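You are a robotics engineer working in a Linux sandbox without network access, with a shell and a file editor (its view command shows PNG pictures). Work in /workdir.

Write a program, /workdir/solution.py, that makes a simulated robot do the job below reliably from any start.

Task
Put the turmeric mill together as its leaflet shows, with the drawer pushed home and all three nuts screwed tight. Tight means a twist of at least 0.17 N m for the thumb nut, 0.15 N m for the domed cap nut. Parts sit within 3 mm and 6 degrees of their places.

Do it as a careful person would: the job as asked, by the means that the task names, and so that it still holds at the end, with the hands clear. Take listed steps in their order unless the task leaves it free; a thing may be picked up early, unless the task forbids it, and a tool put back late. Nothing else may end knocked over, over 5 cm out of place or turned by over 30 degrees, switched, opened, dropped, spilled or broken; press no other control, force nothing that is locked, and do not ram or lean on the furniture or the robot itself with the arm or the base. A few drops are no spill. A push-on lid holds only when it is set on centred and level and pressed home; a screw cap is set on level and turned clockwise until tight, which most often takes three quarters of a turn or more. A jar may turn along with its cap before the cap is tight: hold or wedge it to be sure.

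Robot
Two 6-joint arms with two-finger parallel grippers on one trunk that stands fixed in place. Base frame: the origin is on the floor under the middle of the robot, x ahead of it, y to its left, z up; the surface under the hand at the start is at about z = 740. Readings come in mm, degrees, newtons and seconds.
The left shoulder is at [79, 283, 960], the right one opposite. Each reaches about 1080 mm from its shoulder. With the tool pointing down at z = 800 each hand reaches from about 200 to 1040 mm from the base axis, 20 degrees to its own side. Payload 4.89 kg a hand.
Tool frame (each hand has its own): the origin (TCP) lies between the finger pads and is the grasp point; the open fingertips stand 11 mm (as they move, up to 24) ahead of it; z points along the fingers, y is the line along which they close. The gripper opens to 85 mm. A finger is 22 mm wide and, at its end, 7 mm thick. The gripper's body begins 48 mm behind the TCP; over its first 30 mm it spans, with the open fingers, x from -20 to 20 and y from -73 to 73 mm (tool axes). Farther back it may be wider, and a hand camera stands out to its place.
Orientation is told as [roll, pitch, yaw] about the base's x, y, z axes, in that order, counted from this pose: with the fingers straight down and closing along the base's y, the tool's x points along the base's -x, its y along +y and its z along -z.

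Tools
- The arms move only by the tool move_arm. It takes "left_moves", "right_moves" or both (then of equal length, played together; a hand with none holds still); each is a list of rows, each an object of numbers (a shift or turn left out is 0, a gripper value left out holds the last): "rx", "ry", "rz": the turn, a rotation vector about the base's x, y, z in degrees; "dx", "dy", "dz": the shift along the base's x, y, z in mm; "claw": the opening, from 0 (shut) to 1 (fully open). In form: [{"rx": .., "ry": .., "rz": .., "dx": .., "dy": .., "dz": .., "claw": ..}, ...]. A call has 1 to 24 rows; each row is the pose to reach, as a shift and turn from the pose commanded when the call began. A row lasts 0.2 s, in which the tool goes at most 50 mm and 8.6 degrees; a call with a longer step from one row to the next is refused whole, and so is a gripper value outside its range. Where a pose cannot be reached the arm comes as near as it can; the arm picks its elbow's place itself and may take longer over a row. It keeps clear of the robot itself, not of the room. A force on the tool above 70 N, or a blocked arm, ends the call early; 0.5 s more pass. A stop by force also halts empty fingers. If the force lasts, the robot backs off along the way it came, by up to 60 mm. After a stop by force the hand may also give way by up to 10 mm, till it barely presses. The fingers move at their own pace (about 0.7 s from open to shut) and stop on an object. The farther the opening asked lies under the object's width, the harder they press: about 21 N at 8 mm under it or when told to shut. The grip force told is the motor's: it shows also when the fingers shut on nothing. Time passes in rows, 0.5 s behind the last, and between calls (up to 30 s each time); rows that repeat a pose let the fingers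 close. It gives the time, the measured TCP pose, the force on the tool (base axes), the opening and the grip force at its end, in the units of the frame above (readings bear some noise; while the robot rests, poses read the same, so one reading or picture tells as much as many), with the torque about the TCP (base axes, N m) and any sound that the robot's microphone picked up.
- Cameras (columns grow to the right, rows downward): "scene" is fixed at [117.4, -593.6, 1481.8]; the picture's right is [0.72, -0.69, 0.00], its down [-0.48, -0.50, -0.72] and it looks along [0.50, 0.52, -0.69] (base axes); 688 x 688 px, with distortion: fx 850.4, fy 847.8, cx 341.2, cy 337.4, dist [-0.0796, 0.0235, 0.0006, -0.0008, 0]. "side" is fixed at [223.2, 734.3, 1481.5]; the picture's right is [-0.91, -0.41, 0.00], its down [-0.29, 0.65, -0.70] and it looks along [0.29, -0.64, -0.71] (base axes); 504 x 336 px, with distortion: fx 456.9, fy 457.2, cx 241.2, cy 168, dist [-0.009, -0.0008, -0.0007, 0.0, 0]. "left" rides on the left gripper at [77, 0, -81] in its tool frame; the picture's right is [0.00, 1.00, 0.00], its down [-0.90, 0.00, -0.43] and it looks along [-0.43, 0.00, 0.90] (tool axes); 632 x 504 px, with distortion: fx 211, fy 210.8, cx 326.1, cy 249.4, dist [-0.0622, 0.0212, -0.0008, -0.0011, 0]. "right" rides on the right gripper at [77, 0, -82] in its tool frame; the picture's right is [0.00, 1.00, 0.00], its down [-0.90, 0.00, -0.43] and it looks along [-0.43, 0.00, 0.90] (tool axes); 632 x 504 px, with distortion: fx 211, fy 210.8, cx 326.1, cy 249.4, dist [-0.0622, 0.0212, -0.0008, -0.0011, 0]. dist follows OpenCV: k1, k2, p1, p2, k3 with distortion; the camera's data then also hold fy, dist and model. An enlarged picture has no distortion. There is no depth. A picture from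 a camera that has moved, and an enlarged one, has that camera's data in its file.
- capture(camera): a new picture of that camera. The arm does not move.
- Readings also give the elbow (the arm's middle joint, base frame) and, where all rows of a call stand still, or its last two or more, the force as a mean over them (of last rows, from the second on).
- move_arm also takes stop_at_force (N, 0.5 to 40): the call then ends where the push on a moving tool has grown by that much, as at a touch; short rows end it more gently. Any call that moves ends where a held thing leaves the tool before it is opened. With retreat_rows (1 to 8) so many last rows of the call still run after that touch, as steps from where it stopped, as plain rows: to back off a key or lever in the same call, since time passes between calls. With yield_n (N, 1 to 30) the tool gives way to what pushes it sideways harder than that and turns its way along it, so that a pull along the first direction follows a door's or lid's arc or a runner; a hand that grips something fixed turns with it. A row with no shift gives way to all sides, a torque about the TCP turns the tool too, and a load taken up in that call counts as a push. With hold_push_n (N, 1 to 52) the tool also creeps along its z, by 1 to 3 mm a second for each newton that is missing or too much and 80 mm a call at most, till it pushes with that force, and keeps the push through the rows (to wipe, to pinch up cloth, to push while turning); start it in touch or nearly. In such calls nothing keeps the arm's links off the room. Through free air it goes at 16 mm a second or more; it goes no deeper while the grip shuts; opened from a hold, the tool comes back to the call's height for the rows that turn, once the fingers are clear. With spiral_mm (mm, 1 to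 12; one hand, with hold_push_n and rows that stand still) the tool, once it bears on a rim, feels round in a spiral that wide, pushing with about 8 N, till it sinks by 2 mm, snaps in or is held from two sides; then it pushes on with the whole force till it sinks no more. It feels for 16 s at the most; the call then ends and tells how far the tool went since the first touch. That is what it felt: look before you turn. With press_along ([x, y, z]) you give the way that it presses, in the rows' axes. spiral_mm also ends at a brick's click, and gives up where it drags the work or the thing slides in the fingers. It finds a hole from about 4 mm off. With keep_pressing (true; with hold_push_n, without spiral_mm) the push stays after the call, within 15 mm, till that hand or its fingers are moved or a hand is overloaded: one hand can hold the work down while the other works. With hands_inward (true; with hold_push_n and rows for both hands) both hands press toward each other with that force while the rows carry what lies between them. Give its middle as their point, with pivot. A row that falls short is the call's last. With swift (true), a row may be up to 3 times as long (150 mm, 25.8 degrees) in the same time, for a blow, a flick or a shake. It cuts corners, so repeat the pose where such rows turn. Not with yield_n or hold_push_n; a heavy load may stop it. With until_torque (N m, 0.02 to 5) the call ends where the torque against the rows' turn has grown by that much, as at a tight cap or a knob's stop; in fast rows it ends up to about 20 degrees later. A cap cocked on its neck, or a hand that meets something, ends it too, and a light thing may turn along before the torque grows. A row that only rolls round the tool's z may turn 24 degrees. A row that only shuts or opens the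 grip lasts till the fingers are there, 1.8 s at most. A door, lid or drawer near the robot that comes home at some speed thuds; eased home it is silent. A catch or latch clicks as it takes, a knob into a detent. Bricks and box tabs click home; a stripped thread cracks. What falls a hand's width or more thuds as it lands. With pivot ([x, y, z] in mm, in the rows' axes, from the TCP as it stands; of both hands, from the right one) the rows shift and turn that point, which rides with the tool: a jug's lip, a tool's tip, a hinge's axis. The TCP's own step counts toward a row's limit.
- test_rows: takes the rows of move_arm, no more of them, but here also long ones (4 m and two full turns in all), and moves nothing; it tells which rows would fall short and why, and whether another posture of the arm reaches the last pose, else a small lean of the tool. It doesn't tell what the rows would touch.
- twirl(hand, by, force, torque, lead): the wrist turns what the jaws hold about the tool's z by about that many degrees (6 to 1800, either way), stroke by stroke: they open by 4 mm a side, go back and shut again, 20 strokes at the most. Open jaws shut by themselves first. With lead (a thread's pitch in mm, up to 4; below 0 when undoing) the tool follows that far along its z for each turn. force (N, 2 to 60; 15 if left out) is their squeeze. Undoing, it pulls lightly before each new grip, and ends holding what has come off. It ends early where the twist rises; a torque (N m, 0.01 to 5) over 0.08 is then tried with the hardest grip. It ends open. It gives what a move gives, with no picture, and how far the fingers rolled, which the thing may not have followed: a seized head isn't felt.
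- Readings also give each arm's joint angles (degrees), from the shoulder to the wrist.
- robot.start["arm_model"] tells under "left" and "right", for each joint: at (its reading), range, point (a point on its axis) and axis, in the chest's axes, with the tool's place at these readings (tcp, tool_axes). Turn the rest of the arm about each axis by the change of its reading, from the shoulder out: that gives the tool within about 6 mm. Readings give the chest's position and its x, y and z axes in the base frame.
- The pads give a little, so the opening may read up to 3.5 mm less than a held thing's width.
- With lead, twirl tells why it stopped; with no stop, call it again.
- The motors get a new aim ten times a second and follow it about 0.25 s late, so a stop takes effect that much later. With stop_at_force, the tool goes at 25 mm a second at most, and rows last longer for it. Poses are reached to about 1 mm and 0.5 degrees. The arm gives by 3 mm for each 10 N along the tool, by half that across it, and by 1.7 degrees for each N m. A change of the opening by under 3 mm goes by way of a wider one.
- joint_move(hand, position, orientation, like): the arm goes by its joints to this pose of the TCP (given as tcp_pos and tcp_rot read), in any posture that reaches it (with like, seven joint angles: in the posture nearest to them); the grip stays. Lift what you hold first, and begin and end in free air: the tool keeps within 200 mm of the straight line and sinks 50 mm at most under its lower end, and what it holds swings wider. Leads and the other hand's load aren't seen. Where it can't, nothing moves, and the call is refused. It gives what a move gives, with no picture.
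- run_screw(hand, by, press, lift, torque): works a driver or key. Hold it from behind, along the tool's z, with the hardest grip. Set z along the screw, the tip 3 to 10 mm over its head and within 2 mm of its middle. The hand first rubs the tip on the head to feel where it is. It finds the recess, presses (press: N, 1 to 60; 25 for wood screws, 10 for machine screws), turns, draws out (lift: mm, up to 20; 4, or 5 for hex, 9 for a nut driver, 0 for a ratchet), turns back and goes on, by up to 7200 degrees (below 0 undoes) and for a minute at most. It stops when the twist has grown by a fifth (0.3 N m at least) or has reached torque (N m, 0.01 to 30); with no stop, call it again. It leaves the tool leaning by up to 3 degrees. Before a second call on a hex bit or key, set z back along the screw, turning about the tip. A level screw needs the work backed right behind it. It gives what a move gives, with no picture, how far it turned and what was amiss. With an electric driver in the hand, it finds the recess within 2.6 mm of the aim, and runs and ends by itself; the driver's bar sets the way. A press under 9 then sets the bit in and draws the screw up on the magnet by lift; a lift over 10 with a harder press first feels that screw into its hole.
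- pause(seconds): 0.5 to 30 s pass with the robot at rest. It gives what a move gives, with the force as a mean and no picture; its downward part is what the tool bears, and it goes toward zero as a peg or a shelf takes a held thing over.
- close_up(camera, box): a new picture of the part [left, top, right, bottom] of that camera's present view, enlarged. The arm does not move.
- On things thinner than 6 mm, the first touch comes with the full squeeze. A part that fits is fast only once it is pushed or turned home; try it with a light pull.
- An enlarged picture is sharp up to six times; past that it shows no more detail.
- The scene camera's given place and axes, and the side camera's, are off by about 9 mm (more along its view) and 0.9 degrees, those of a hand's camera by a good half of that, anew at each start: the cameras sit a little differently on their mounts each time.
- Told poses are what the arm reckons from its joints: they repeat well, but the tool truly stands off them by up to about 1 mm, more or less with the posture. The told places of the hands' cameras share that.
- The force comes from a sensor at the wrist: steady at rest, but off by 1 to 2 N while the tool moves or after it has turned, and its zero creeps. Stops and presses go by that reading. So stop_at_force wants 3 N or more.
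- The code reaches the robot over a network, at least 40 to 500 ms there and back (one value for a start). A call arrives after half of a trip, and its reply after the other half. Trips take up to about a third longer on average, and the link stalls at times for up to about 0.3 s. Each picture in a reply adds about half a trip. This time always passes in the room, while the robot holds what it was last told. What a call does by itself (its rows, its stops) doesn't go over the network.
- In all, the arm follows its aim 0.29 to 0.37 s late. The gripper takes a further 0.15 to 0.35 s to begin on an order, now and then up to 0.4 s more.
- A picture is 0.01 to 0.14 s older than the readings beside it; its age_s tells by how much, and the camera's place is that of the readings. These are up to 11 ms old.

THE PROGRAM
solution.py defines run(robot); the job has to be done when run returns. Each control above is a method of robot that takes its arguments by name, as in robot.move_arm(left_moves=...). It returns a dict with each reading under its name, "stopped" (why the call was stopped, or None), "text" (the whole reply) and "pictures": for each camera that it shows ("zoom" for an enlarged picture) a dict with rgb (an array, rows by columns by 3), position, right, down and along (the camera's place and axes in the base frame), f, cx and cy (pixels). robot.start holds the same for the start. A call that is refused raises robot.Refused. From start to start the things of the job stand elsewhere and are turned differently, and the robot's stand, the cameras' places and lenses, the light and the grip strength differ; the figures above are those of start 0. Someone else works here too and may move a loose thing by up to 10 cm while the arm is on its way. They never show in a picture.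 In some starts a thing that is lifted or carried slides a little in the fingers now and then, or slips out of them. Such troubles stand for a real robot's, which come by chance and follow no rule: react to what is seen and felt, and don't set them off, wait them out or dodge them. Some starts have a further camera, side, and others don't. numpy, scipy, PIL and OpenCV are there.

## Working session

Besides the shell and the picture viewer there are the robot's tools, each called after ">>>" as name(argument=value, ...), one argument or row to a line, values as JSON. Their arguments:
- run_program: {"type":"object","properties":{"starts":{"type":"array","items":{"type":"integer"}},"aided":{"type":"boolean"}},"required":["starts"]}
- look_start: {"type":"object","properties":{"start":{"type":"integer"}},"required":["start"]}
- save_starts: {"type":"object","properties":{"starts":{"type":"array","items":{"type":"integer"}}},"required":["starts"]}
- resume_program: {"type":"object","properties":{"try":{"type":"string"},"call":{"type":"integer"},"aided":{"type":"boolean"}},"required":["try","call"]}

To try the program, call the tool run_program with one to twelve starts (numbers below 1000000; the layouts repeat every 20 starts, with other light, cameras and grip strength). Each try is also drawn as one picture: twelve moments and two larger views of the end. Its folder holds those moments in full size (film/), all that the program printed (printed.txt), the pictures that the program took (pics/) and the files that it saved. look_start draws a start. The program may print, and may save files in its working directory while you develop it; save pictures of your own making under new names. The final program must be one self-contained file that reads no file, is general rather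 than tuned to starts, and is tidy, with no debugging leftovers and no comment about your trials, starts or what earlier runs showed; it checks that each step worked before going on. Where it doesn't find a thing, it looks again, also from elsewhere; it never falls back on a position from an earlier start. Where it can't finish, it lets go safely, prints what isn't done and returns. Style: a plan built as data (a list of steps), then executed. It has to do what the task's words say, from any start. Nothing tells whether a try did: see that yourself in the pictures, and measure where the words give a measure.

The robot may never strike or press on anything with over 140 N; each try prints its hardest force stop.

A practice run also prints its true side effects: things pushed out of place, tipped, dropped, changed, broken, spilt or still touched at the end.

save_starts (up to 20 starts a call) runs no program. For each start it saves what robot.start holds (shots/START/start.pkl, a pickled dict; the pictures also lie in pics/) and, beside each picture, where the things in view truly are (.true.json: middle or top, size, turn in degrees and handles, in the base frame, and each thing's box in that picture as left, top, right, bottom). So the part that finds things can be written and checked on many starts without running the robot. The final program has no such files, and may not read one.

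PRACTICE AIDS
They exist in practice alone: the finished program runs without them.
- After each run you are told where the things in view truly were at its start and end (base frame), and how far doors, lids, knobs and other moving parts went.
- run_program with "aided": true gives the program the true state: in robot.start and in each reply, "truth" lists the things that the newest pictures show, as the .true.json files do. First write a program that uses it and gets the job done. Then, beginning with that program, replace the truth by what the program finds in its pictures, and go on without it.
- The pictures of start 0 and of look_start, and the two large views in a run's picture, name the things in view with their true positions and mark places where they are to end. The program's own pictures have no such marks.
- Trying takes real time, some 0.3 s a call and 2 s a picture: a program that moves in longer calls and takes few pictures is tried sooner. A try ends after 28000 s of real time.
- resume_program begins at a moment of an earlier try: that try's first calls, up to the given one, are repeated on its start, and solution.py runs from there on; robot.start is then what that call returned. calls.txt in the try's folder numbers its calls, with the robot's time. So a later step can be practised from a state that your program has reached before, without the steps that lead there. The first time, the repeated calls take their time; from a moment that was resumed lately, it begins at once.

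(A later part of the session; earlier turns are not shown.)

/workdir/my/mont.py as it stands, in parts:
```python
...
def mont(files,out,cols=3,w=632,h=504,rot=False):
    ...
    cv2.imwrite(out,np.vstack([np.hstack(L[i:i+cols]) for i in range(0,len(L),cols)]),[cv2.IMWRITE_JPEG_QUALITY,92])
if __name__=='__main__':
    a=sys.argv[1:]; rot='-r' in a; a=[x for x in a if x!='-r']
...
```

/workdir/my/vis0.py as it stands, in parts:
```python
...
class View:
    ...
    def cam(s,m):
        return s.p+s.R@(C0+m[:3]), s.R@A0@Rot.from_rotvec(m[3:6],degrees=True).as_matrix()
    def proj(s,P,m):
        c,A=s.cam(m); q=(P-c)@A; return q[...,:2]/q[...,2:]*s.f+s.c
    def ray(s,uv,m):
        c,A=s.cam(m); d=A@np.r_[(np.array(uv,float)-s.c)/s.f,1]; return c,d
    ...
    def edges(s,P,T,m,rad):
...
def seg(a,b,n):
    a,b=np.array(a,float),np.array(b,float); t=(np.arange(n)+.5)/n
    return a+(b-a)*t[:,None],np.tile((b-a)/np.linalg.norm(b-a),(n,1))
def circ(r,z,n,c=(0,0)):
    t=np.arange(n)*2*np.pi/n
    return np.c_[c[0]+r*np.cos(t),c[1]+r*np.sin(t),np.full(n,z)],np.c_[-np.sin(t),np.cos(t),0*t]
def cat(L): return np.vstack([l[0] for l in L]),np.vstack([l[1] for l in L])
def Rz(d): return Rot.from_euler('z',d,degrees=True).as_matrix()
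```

```bash
cd /workdir/my; cat > cal1.py <<'E'
from vis0 import *
np.set_printoptions(suppress=True,linewidth=200)
log=pickle.load(open('/workdir/runs/004_start0/log.pkl','rb'))
cal=pickle.load(open('cal0.pkl','rb'))
ims=[]
for hand in ('right','left'):
  m=cal[hand,1]
  for c,zt in (('1',11),('0.5',21.5),('0.0',24)):
    e=[e for e in log if e[0]==f'{hand}_f{c}'][0]; v=View(e); v.R=np.eye(3); v.p=np.zeros(3)
    w=e[4]/2
    im=cv2.resize(v.rgb[:,:,::-1],None,fx=4,fy=4,interpolation=cv2.INTER_CUBIC)
    for sg in (1,-1):
        for x in (11,-11):
            for y in (w,w+7.5):
                for z in (zt,zt-37.5):
                    u=(v.proj(np.array([x,sg*y,z]),m)+.5)*4-.5; cv2.circle(im,tuple(np.round(u).astype(int)),3,(0,255,0),-1)
    u=(v.proj(np.array([0,-w,zt-10]),m)*4).astype(int); u2=(v.proj(np.array([0,w,zt-10]),m)*4).astype(int)
    im=np.pad(im,((0,0),(400,400),(0,0)))
    ims.append(np.hstack([im[350:950,u[0]+400-200:u[0]+400+110],im[350:950,u2[0]+400-110:u2[0]+400+200]]))
cv2.imwrite('a.jpg',np.vstack([np.hstack(ims[:3]),np.hstack(ims[3:])]))
E
python3 cal1.py
```

```text
(no output)
```

View /workdir/my/a.jpg

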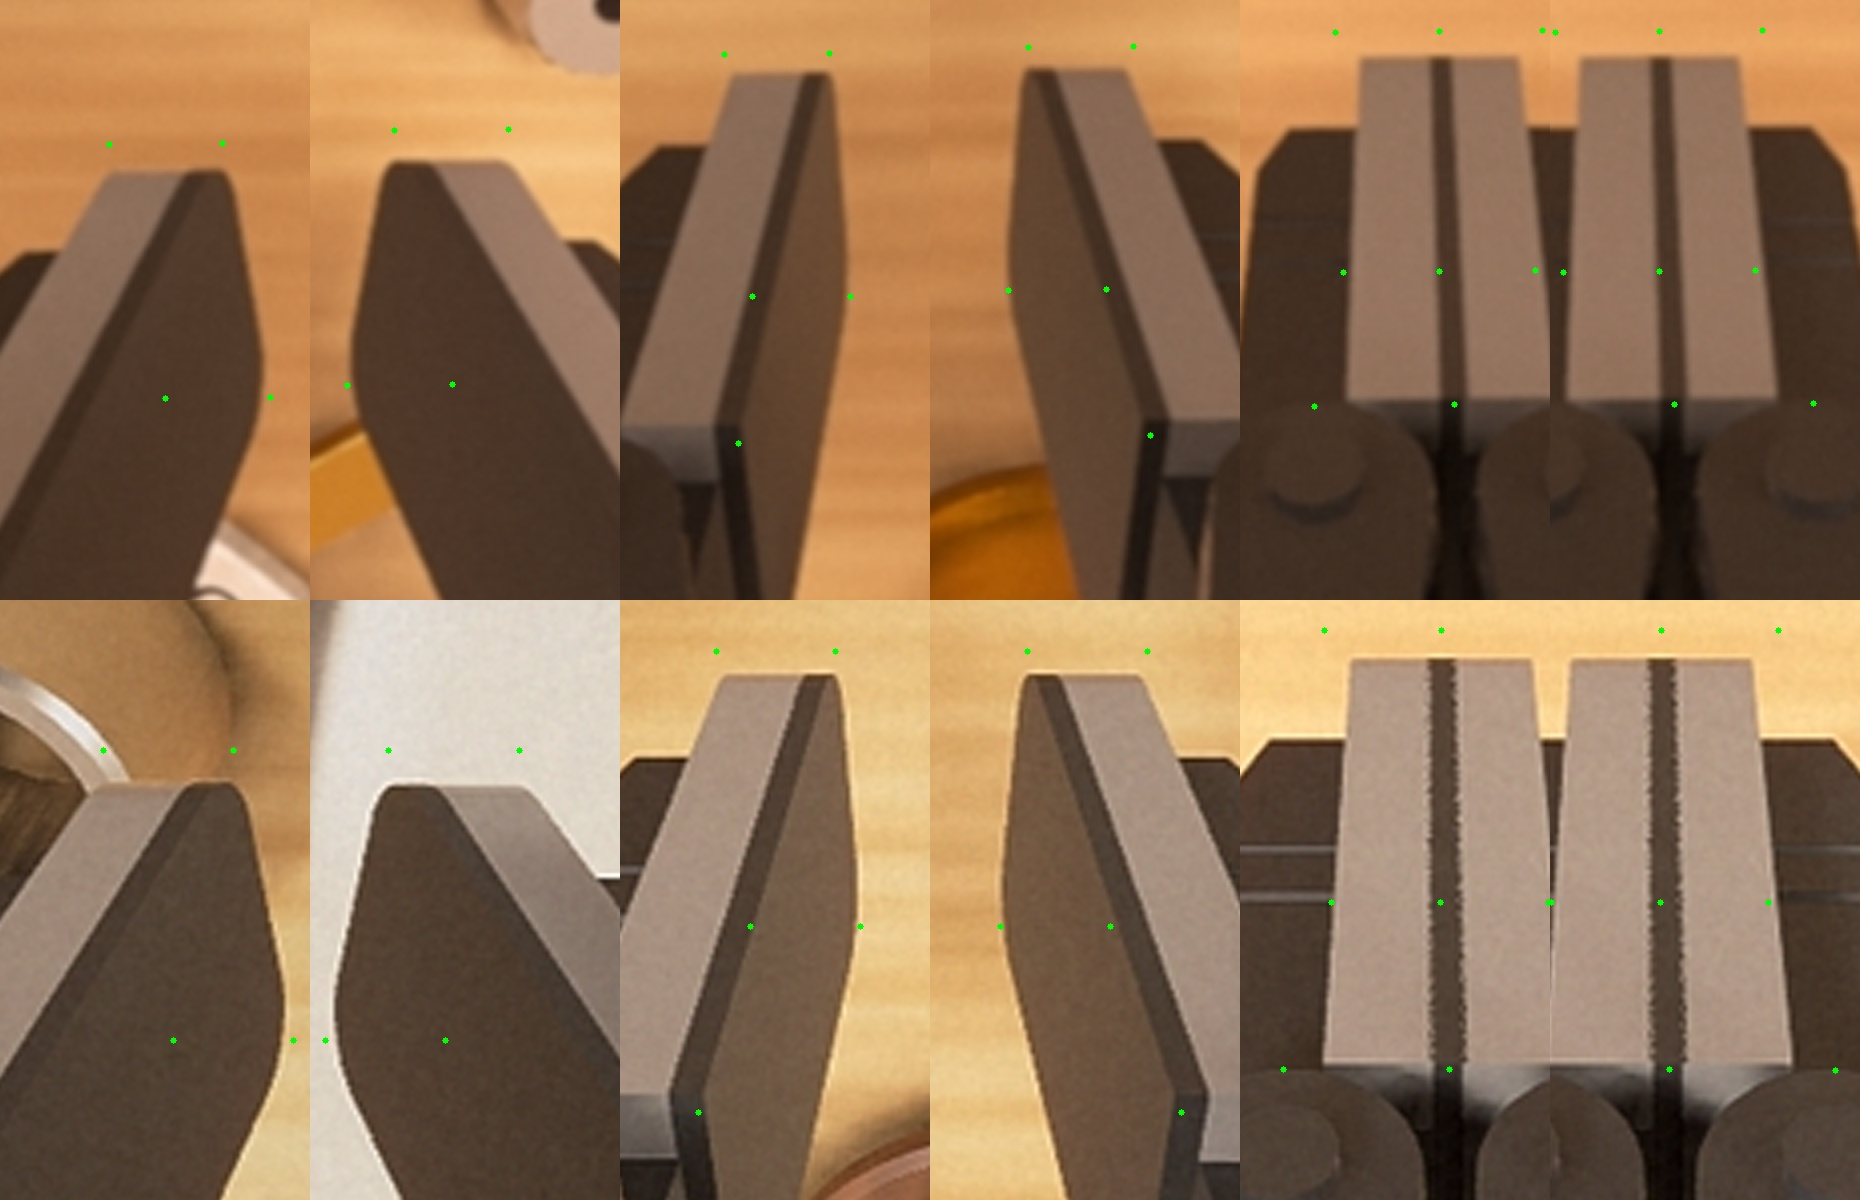

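```bash
cd /workdir/my; cat > cal2.py <<'E'
from vis0 import *
np.set_printoptions(suppress=True,linewidth=200)
log=pickle.load(open('/workdir/runs/004_start0/log.pkl','rb'))
cal=pickle.load(open('cal0.pkl','rb'))
def box(x,g):
    h=g[0]; c=[(-h,-h,0),(h,-h,0),(h,h,0),(-h,h,0)]
    P,T=cat([seg(c[i],c[(i+1)%4],30) for i in range(4)]+[circ(g[1],0,40)])
    R=Rz(x[9]); return P@R.T+x[6:9],T@R.T
def fing(g):
    w,zt,xb,xf=g[2:6]; L=[]
    for s in (1,-1):
        L+=[seg((-5,s*w,zt),(5,s*w,zt),12),seg((-xf,s*w,zt-25),(-xf,s*w,zt-7),12),seg((xb,s*(w+1),zt-2),(xb,s*(w+5.5),zt-2),8)]
    return cat(L)
def run(sel,fix=None,hands=('right','left')):
    V={h:[View(e,1) for e in log if e[0].startswith(h+'_z') and int(e[0].split('_z')[1]) in sel] for h in hands}
    F={}
    for h in hands:
        v=View([e for e in log if e[0]==h+'_f1'][0]); v.R=np.eye(3); v.p=np.zeros(3); F[h]=v
    x=np.r_[cal['right',1][:10],cal['left',1][:10],72,24.6,42.65,11,9.8,11]
    if fix is not None: x[20:]=fix
    for rad in (5,3,3):
        E={}
        for k,h in enumerate(hands):
            m=x[10*k:10*k+10]; E[h]=[v.edges(*box(m,x[20:]),m,rad) for v in V[h]]+[F[h].edges(*fing(x[20:]),m,rad)]
        def res(x,each=False):
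            r=[]
            for k,h in enumerate(hands):
                m=x[10*k:10*k+10]
                for v,e in zip(V[h]+[F[h]],E[h]):
                    P=fing(x[20:])[0] if v is F[h] else box(m,x[20:])[0]
                    r.append((((v.proj(P,m)-e[0])*e[1]).sum(1))[e[2]])
            r.append((x[20:]-fix)*1000 if fix is not None else np.array([(x[22]-42.65)*100,(x[25]-11)*100]))
            return r if each else np.concatenate(r)
        x=least_squares(res,x,loss='cauchy',f_scale=max(rad/8,.4)).x
    print(sel);print(x[:10].round(2));print(x[10:20].round(2));print(x[20:].round(2),[round(float(np.median(np.abs(r))),2) for r in res(x,True)])
    return x
x=run(range(15)); x=run(range(11))
pickle.dump({'right':x[:6],'left':x[10:16]},open('mount0.pkl','wb'))
for sel in ([3,5,7],[4,5,6],[0,2,8],[1,0,9],[5,0,6],[5],[0]): run(sel,x[20:])
E
python3 cal2.py
```

```text
range(0, 15)
[  4.65  -2.3   -6.93  -0.15  -0.04   0.48 568.99 -17.99 817.57 -96.83]
[ -4.64  -1.24   6.13   0.25  -0.17   0.01 568.14 -17.2  816.68 -96.66]
[71.82 24.56 42.65 11.35  9.77 11.  ] [0.33, 0.23, 0.28, 0.38, 0.19, 0.24, 0.31, 0.29, 0.32, 0.21, 0.19, 0.55, 0.5, 0.35, 0.26, 0.09, 0.21, 0.13, 0.26, 0.33, 0.14, 0.25, 0.18, 0.19, 0.12, 0.11, 0.1, 0.4, 0.39, 0.23, 0.17, 0.1, 0.01]
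range(0, 11)
[  4.62  -2.35 -20.07  -0.17  -0.02   0.44 568.97 -18.03 830.92 -96.78]
[ -4.66  -1.35  -7.13   0.25  -0.14  -0.04 568.12 -17.2  830.07 -96.59]
[71.78 24.56 42.65 -1.88  9.75 11.  ] [0.22, 0.25, 0.28, 0.35, 0.18, 0.27, 0.33, 0.27, 0.3, 0.18, 0.21, 0.07, 0.18, 0.13, 0.21, 0.35, 0.16, 0.24, 0.19, 0.23, 0.12, 0.09, 0.15, 0.08, 0.03]
[3, 5, 7]
[  4.41  -2.3   -7.09  -0.1   -0.06   0.4  568.89 -17.97 817.82 -96.74]
[ -4.56  -0.72   5.85   0.2   -0.34   0.18 568.15 -17.14 817.13 -96.85]
[71.78 24.56 42.65 -1.88  9.75 11.  ] [0.34, 0.17, 0.23, 0.1, 0.38, 0.16, 0.24, 0.09, 0.01]
[4, 5, 6]
[  4.38  -2.32  -7.18  -0.06  -0.02   0.45 568.92 -17.87 817.87 -96.8 ]
[ -4.58  -0.52   5.07   0.23  -0.4    0.28 568.09 -17.15 817.82 -96.99]
[71.78 24.56 42.65 -1.88  9.75 11.  ] [0.17, 0.2, 0.22, 0.08, 0.11, 0.18, 0.16, 0.05, 0.0]
[0, 2, 8]
[  4.49  -2.11  -8.81  -0.13  -0.08   0.52 569.02 -18.11 819.43 -96.89]
[ -4.56  -0.94   5.78   0.23  -0.25   0.13 568.07 -17.3  817.24 -96.8 ]
[71.78 24.56 42.65 -1.88  9.75 11.  ] [0.2, 0.25, 0.22, 0.05, 0.12, 0.13, 0.12, 0.04, 0.0]
[1, 0, 9]
[  4.5   -2.44  -7.08  -0.15   0.     0.39 569.06 -18.13 817.85 -96.72]
[ -4.56  -1.85   6.18   0.21   0.01  -0.25 568.18 -17.23 816.75 -96.35]
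[71.78 24.56 42.65 -1.88  9.75 11.  ] [0.18, 0.22, 0.18, 0.07, 0.11, 0.11, 0.13, 0.08, 0.0]
[5, 0, 6]
[  4.43  -2.93  -5.31  -0.09   0.21   0.32 568.83 -17.63 816.01 -96.6 ]
[ -4.65  -2.56   6.47   0.22   0.23  -0.52 568.2  -17.16 816.42 -96.  ]
[71.78 24.56 42.65 -1.88  9.75 11.  ] [0.18, 0.17, 0.18, 0.09, 0.1, 0.16, 0.25, 0.14, 0.0]
[5]
[  4.31  -2.86  -7.22  -0.02   0.16   0.31 568.76 -17.71 817.81 -96.6 ]
[ -4.64  -1.72   6.08   0.28  -0.05  -0.24 567.99 -17.22 816.77 -96.39]
[71.78 24.56 42.65 -1.88  9.75 11.  ] [0.14, 0.09, 0.13, 0.06, 0.0]
[0]
[  3.59  -3.92  -7.1    0.54   0.47  -0.08 566.17 -17.73 817.37 -96.12]
[ -4.56  -2.27   6.5    0.18   0.07  -0.52 568.31 -17.68 816.39 -96.07]
[71.78 24.56 42.65 -1.88  9.75 11.  ] [0.2, 0.14, 0.06, 0.06, 0.0]
```

```bash
cd /workdir/my; cat > geo.py <<'E'
from vis0 import *
np.set_printoptions(suppress=True,linewidth=200,precision=2)
log=pickle.load(open('/workdir/runs/003_start0/log.pkl','rb')); M=pickle.load(open('mount0.pkl','rb'))
V={}
for e in log:
    v=View(e); v.m=M['left' if e[0].split('_')[0] in('lid','burr','drawer','collar','shaft') else 'right']; V[e[0]]=v
def px(u,v,col=0,row=0,k=1): return (631-(u*k-632*col),503-(v*k-504*row))
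def onplane(n,uv,p,nrm):
    c,d=V[n].ray(uv,V[n].m); nrm=np.array(nrm,float); return c+d*((np.array(p)-c)@nrm)/(d@nrm)
def tri(*obs):
    A=0;b=0
    for n,uv in obs:
        c,d=V[n].ray(uv,V[n].m); d/=np.linalg.norm(d); Q=np.eye(3)-np.outer(d,d); A=A+Q; b=b+Q@c
    return np.linalg.solve(A,b)
if __name__=='__main__':
    B=np.array([569,-18,740.]); Rb=Rz(-96.8); loc=lambda p:Rb.T@(p-B)
    fr=lambda u,v,y:loc(onplane('box_front',px(u,v,1),B+Rb@[0,y,0],Rb[:,1]))
    print('top plate',fr(681,306,-72),fr(1210,297,-72),fr(689,353,-72),fr(1202,347,-72))
    print('label',fr(816,313,-72),fr(1073,344,-72))
    print('base',fr(705,487,-75),fr(1192,479,-75),fr(704,502,-75))
    for zb in (10,12,14):
        print('wall foot',zb,[loc(onplane('box_front',px(u,v,1),[0,0,740+zb],[0,0,1])) for u,v in((753,446),(845,446),(858,436),(1038,434),(1050,443),(1139,442))])
    print('stud',loc(tri(('box_front',px(746,221,1)),('box_top',px(142,376)))),loc(tri(('box_front',px(1072,74,1)),('box_top',px(450,106)))))
    print('pin',loc(tri(('box_front',px(944,191,1)),('box_top',px(313,227)))))
    print('recess floor', [loc(onplane('box_front',px(944,180,1),B+Rb@[0,24.6,0],Rb[:,1]))])
    # drawer
    T=lambda a,b:tri(('drawer_top',px(*a,1,1)),('drawer_side',px(*b,2,1)))
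    D=np.array([603,161,740.]);Rd=Rz(-9); ld=lambda p:Rd.T@(p-D)
    for n,a,b in (('back far',(762,623),(1350,710)),('back near',(704,849),(1390,836)),('panel far in',(1072,636),(1627,619)),('panel far out',(1102,638),(1646,616)),('panel near in',(1056,964),(1752,740)),('panel near out',(1088,967),(1772,733)),('side near/panel',(1047,908),(1724,757))):
        print(n,ld(T(a,b)))
    print('knob',[ld(onplane('drawer_top',px(u,v,1,1),[0,0,761.5],[0,0,1])) for u,v in((1099,762),(1097,815),(1140,757),(1138,824),(1155,768),(1154,815))])
    print('foot',[ld(onplane('drawer_side',px(u,v,2,1),[0,0,z],[0,0,1])) for u,v,z in((1397,948,740),(1397,948,743),(1734,871,740),(1758,866,740))])
    # shaft profile
    for n,pts,col in (('shaft_up',[(920,100),(893,122),(955,120),(890,245),(880,268),(968,268),(863,335),(986,335)],1),('shaft_side',[(306,34),(284,124),(328,124),(286,375),(327,375),(258,440),(356,440),(260,466),(355,466)],0)):
        S=tri(('shaft_top',px(296,775,0,1)),('shaft_up',px(920,101,1))); c,_=V[n].cam(V[n].m); nr=np.r_[(S-c)[:2],0]
        print(n,S,[(round(float(np.linalg.norm((p-S)[:2])),1),round(float(p[2]-740),1)) for p in [onplane(n,px(u,v,col),S,nr) for u,v in pts]])
    def fitc(names,c,circs,label):
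        x=np.r_[c,np.ravel(circs)].astype(float)
        def mod(x): return cat([circ(r,z+740,48,x[:2]) for r,z in x[2:].reshape(-1,2)])
        for rad in (16,8,4,3):
            E=[V[n].edges(*mod(x),V[n].m,rad) for n in names]
            f=lambda x:np.concatenate([(((V[n].proj(mod(x)[0],V[n].m)-e[0])*e[1]).sum(1))[e[2]] for n,e in zip(names,E)])
            x=least_squares(f,x,loss='cauchy',f_scale=max(rad/8,.4)).x
        print(label,x,np.median(np.abs(f(x))).round(2))
        for n in names:
            im=V[n].rgb[:,:,::-1].copy()
            for u in V[n].proj(mod(x)[0],V[n].m): cv2.circle(im,tuple(np.round(u).astype(int)),1,(0,255,0),-1)
            ims.append(im)
    ims=[]
    fitc(['hop_top','hop_side'],(541.5,-196.5),[(40,52),(36.5,52)],'hopper')
    fitc(['lid_top','lid_side'],(547,312),[(41,10),(12.5,26),(6.3,26)],'lid')
    fitc(['burr_top','burr_side'],(437,213),[(22.3,30),(19,30)],'burr')
    fitc(['collar_top','collar_side'],(708,204),[(19,13),(7.3,13)],'collar')
    fitc(['nut_top','nut_side'],(415.5,-140.5),[(11,16),(3.2,16)],'nut')
    h=tri(('crank_top',px(1075,663,1,1)),('crank_side',px(1694,686,2,1))); k=tri(('crank_top',px(783,803,1,1)),('crank_side',px(1437,706,2,1)));print('crank',h,k,np.linalg.norm((h-k)[:2]))
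    fitc(['crank_top','crank_side'],h[:2],[(12,h[2]-740)],'hub')
    e1=tri(('hop_top',px(1723,98,2)),('hop_side',px(479,712,0,1))); e2=tri(('hop_top',px(1399,383,2)),('hop_side',px(62,932,0,1))); print('ears',e1,e2,np.linalg.norm(e1-e2))
    from mont import mont; mont(ims,'a.jpg',4,w=474,h=378,rot=True)
E
python3 geo.py
```

```text
top plate [-75.02 -72.    81.13] [ 75.15 -72.    81.72] [-75.41 -72.    63.99] [ 75.34 -72.    63.53]
label [-37.02 -72.    77.99] [ 37.22 -72.    65.34]
base [-77.41 -75.    11.87] [ 78.02 -75.    12.22] [-78.74 -75.     5.  ]
wall foot 10 [array([-66.5 , -58.19,  10.  ]), array([-34.96, -58.74,  10.  ]), array([-30.96, -54.72,  10.  ]), array([ 31.5 , -54.98,  10.  ]), array([ 35.12, -58.74,  10.  ]), array([ 65.56, -58.86,  10.  ])]
wall foot 12 [array([-65.83, -59.91,  12.  ]), array([-34.61, -60.45,  12.  ]), array([-30.65, -56.47,  12.  ]), array([ 31.19, -56.73,  12.  ]), array([ 34.77, -60.45,  12.  ]), array([ 64.91, -60.57,  12.  ])]
wall foot 14 [array([-65.17, -61.63,  14.  ]), array([-34.27, -62.16,  14.  ]), array([-30.34, -58.23,  14.  ]), array([ 30.88, -58.48,  14.  ]), array([ 34.42, -62.16,  14.  ]), array([ 64.26, -62.28,  14.  ])]
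stud [-58.33 -57.34  99.73] [57.4  58.7  99.86]
pin [-0.46  1.09 74.54]
recess floor [array([ 0.  , 24.6 , 66.03])]
back far [27.6  58.06 37.04]
back near [-30.23  56.38  37.63]
panel far in [ 36.35 -32.29  46.49]
panel far out [ 37.43 -40.31  45.76]
panel near in [-37.77 -33.71  46.57]
panel near out [-36.97 -40.64  46.59]
side near/panel [-29.13 -32.03  36.11]
knob [array([  6.04, -46.54,  21.5 ]), array([ -7.68, -46.7 ,  21.5 ]), array([  9.26, -58.48,  21.5 ]), array([ -8.11, -58.36,  21.5 ]), array([  7.01, -62.92,  21.5 ]), array([ -5.16, -62.83,  21.5 ])]
foot [array([-27.03,  56.81,   0.  ]), array([-29.88,  57.06,   3.  ]), array([-33.68, -35.54,   0.  ]), array([-34.38, -42.88,   0.  ])]
shaft_up [729.97 121.02 871.82] [(0.0, 131.9), (2.7, 129.7), (3.4, 129.9), (3.1, 117.1), (4.1, 114.7), (4.7, 114.7), (5.8, 107.7), (6.6, 107.6)]
shaft_side [729.97 121.02 871.82] [(0.5, 131.6), (5.6, 106.2), (6.6, 106.2), (5.7, 26.0), (6.7, 25.9), (14.5, 2.7), (15.8, 2.4), (14.1, -7.0), (15.7, -7.3)]
hopper [ 541.77 -197.16   37.47   56.41   37.47   56.41] 0.15
lid [546.82 311.97  43.02  13.63  14.23  30.06   6.4   24.  ] 0.88
burr [437.13 213.23  21.16  28.85  20.81  31.36] 0.23
collar [707.63 203.38  20.97  16.07   7.03  15.57] 0.49
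nut [ 415.02 -140.23   10.21   16.74    4.39   16.  ] 1.26
crank [ 717.44 -187.51  754.87] [ 685.25 -115.1   782.04] 79.2467185001722
hub [ 717.72 -187.65   12.45   14.54] 0.28
ears [ 593.36 -261.44  747.24] [ 490.55 -132.4   746.27] 164.99494668968504
```

View /workdir/my/a.jpg

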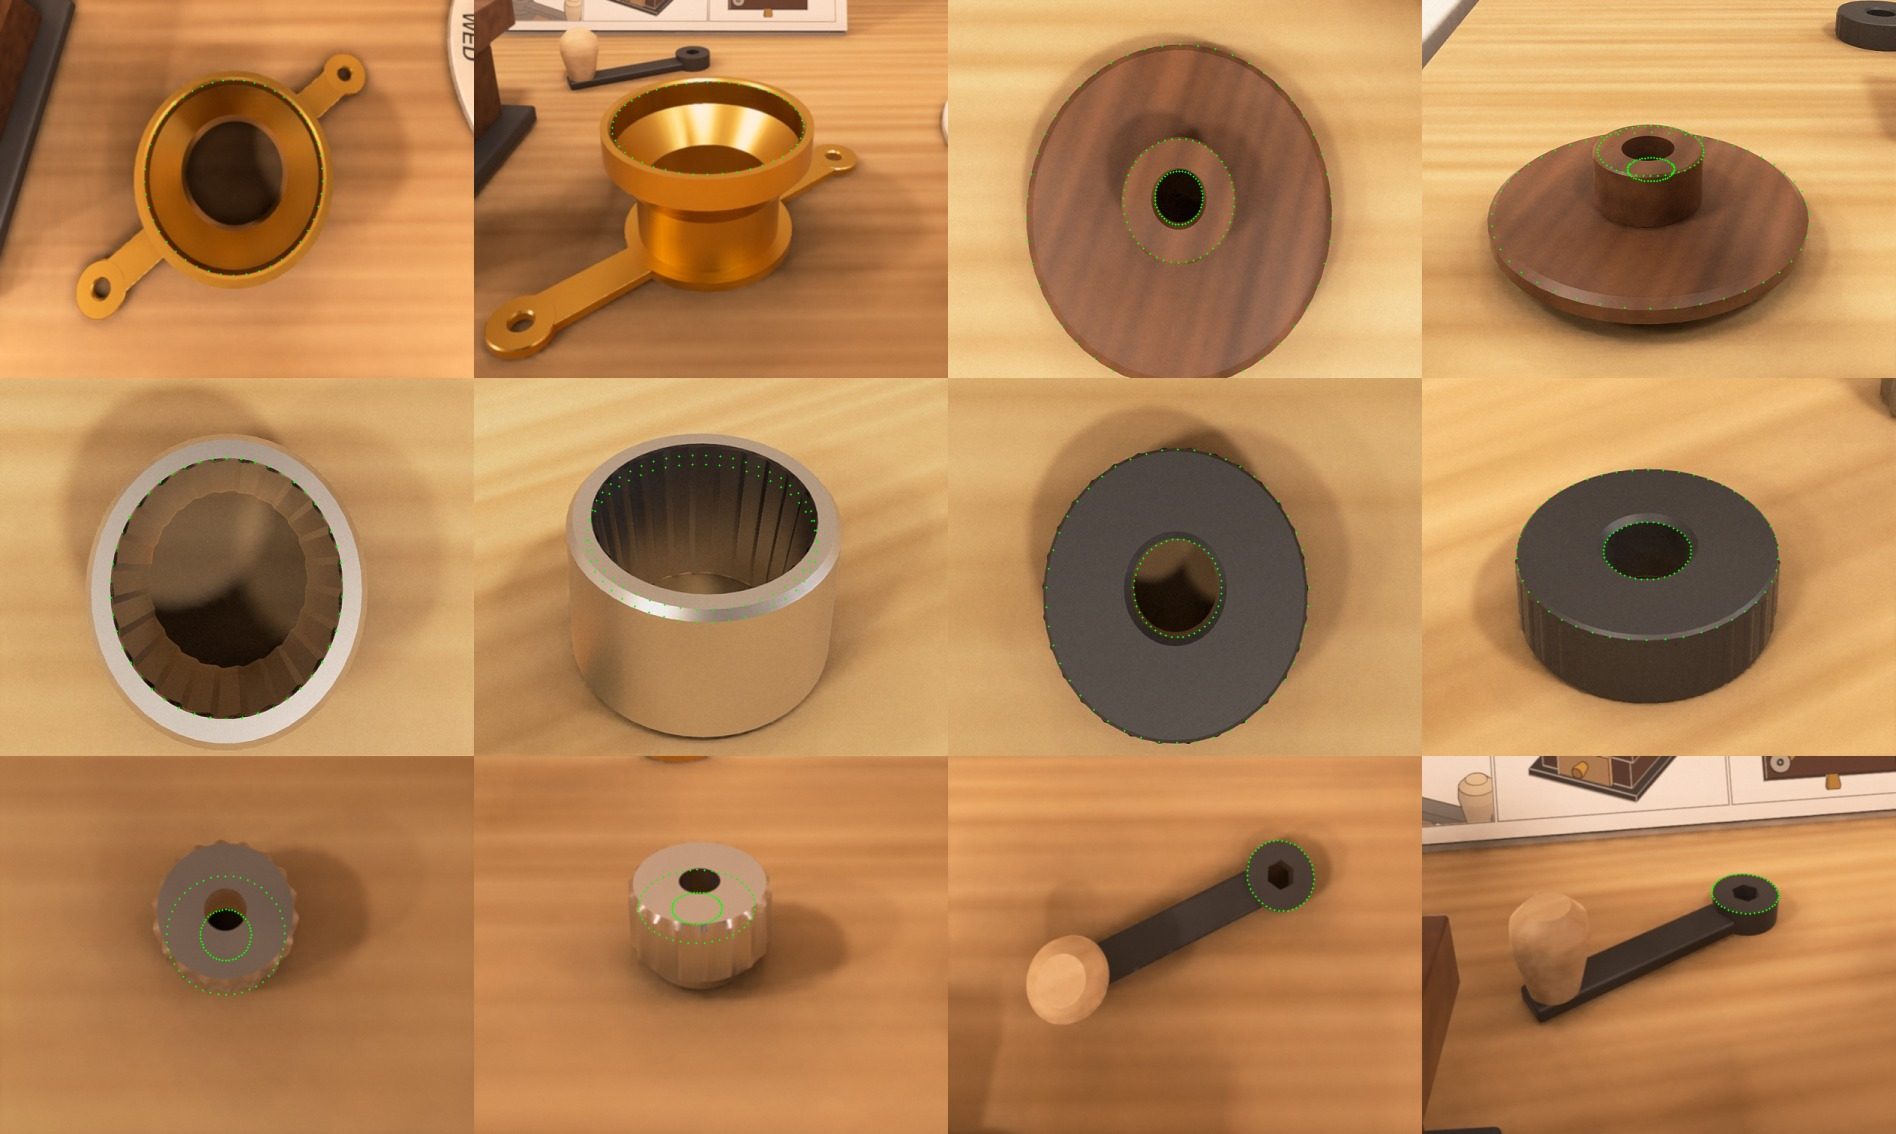

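```bash
cd /workdir/my; sed -i 's/^x=run(range(15)); x=run(range(11))/x=run(range(15))/' cal2.py; python3 cal2.py | tail -28 | cut -c1-120; sed -i "s/fitc(\['lid_top','lid_side'\],(547,312),\[(41,10),(12.5,26),(6.3,26)\]/fitc(['lid_top','lid_side'],(547,312),[(41,9.5),(13,26),(6.5,26)]/; s/for rad in (16,8,4,3)/for rad in (8,4,3)/; s/\[(40,52),(36.5,52)\]/[(40.5,52),(36,52)]/; s/\[(22.3,30),(19,30)\]/[(22.5,30),(19.5,30)]/; s/\[(19,13),(7.3,13)\]/[(20,12.5),(6.5,12)]/" geo.py; python3 geo.py
```

```text
[3, 5, 7]
[  4.45  -2.15  -6.89  -0.1   -0.1    0.46 568.89 -17.97 817.52 -96.8 ]
[ -4.6   -1.25   6.11   0.23  -0.18  -0.03 568.15 -17.14 816.74 -96.61]
[71.82 24.56 42.65 11.35  9.77 11.  ] [0.34, 0.17, 0.21, 0.09, 0.38, 0.15, 0.22, 0.04, 0.0]
[4, 5, 6]
[  4.4   -2.44  -6.98  -0.05   0.01   0.43 568.92 -17.87 817.56 -96.77]
[ -4.65  -1.31   6.05   0.27  -0.15  -0.03 568.09 -17.16 816.71 -96.62]
[71.82 24.56 42.65 11.35  9.77 11.  ] [0.19, 0.18, 0.22, 0.08, 0.11, 0.19, 0.2, 0.07, 0.0]
[0, 2, 8]
[  4.52  -2.36  -6.86  -0.13  -0.02   0.44 569.02 -18.11 817.35 -96.79]
[ -4.6   -1.4    6.07   0.25  -0.12  -0.05 568.07 -17.29 816.79 -96.58]
[71.82 24.56 42.65 11.35  9.77 11.  ] [0.19, 0.25, 0.22, 0.08, 0.12, 0.13, 0.12, 0.04, 0.0]
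[1, 0, 9]
[  4.57  -2.34  -6.83  -0.16  -0.03   0.44 569.06 -18.13 817.46 -96.78]
[ -4.57  -1.41   6.1    0.22  -0.11  -0.05 568.18 -17.23 816.67 -96.58]
[71.82 24.56 42.65 11.35  9.77 11.  ] [0.18, 0.22, 0.18, 0.08, 0.11, 0.11, 0.14, 0.04, 0.0]
[5, 0, 6]
[  4.49  -2.9   -6.9   -0.1    0.19   0.38 568.85 -17.64 817.51 -96.66]
[ -4.65  -1.62   6.07   0.25  -0.04  -0.11 568.12 -17.11 816.69 -96.5 ]
[71.82 24.56 42.65 11.35  9.77 11.  ] [0.19, 0.15, 0.19, 0.11, 0.14, 0.22, 0.19, 0.08, 0.0]
[5]
[  4.32  -2.39  -7.06   0.    -0.01   0.43 568.73 -17.86 817.5  -96.78]
[ -4.62  -1.41   6.06   0.26  -0.12  -0.06 568.08 -17.07 816.73 -96.58]
[71.82 24.56 42.65 11.35  9.77 11.  ] [0.13, 0.08, 0.13, 0.04, 0.0]
[0]
[  3.49  -2.48  -7.84   0.55   0.02   0.42 566.27 -18.01 817.93 -96.72]
[ -4.5   -1.29   6.18   0.17  -0.16  -0.03 568.37 -17.39 816.6  -96.61]
[71.82 24.56 42.65 11.35  9.77 11.  ] [0.23, 0.09, 0.06, 0.03, 0.0]
top plate [-70.95 -72.    78.27] [ 71.1  -72.    78.69] [-71.33 -72.    62.06] [ 71.27 -72.    61.47]
label [-35.02 -72.    75.26] [ 35.19 -72.    63.22]
base [-73.18 -75.    12.96] [ 73.71 -75.    13.11] [-74.44 -75.     6.47]
wall foot 10 [array([-63.25, -58.11,  10.  ]), array([-33.27, -58.66,  10.  ]), array([-29.46, -54.84,  10.  ]), array([ 29.91, -55.15,  10.  ]), array([ 33.34, -58.73,  10.  ]), array([ 62.27, -58.87,  10.  ])]
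wall foot 12 [array([-62.58, -59.83,  12.  ]), array([-32.92, -60.37,  12.  ]), array([-29.15, -56.6 ,  12.  ]), array([ 29.6, -56.9,  12. ]), array([ 32.99, -60.44,  12.  ]), array([ 61.62, -60.58,  12.  ])]
wall foot 14 [array([-61.92, -61.55,  14.  ]), array([-32.57, -62.08,  14.  ]), array([-28.84, -58.35,  14.  ]), array([ 29.28, -58.65,  14.  ]), array([ 32.64, -62.15,  14.  ]), array([ 60.97, -62.29,  14.  ])]
stud [-56.15 -55.62  94.27] [55.42 56.34 94.06]
pin [-0.42  0.68 69.86]
recess floor [array([ 0.04, 24.6 , 60.92])]
back far [26.47 55.35 32.76]
back near [-28.66  53.81  33.2 ]
panel far in [ 34.65 -30.86  41.84]
panel far out [ 35.68 -38.51  41.14]
panel near in [-36.01 -32.2   41.76]
panel near out [-35.25 -38.82  41.78]
side near/panel [-27.76 -30.6   31.78]
knob [array([  5.78, -43.56,  21.5 ]), array([ -7.06, -43.7 ,  21.5 ]), array([  8.77, -54.74,  21.5 ]), array([ -7.47, -54.61,  21.5 ]), array([  6.67, -58.89,  21.5 ]), array([ -4.72, -58.79,  21.5 ])]
foot [array([-28.26,  54.49,   0.  ]), array([-31.11,  54.73,   3.  ]), array([-34.65, -32.31,   0.  ]), array([-35.31, -39.21,   0.  ])]
shaft_up [729.91 120.97 865.4 ] [(0.0, 125.5), (2.5, 123.4), (3.3, 123.6), (2.9, 111.4), (3.8, 109.1), (4.6, 109.1), (5.5, 102.4), (6.3, 102.3)]
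shaft_side [729.91 120.97 865.4 ] [(0.6, 125.2), (5.2, 101.0), (6.3, 100.9), (5.4, 24.5), (6.4, 24.4), (13.9, 2.3), (15.1, 1.9), (13.4, -7.0), (14.9, -7.3)]
hopper [ 541.36 -197.16   39.87   52.3    35.85   51.45] 0.29
lid [546.88 312.71  41.01  10.28  14.1   25.85   6.7   26.29] 0.28
burr [437.45 213.14  22.47  29.48  19.34  29.37] 0.15
collar [707.68 203.35  20.01  11.85   6.7   11.36] 0.49
nut [ 415.71 -140.79   11.03   16.61    3.34   16.61] 0.27
crank [ 716.34 -186.    750.83] [ 685.58 -116.6   776.88] 75.91496758058376
hub [ 716.62 -186.08   11.92   10.53] 0.4
ears [ 590.62 -258.65  744.45] [ 492.43 -135.36  743.77] 157.61308877382655
```

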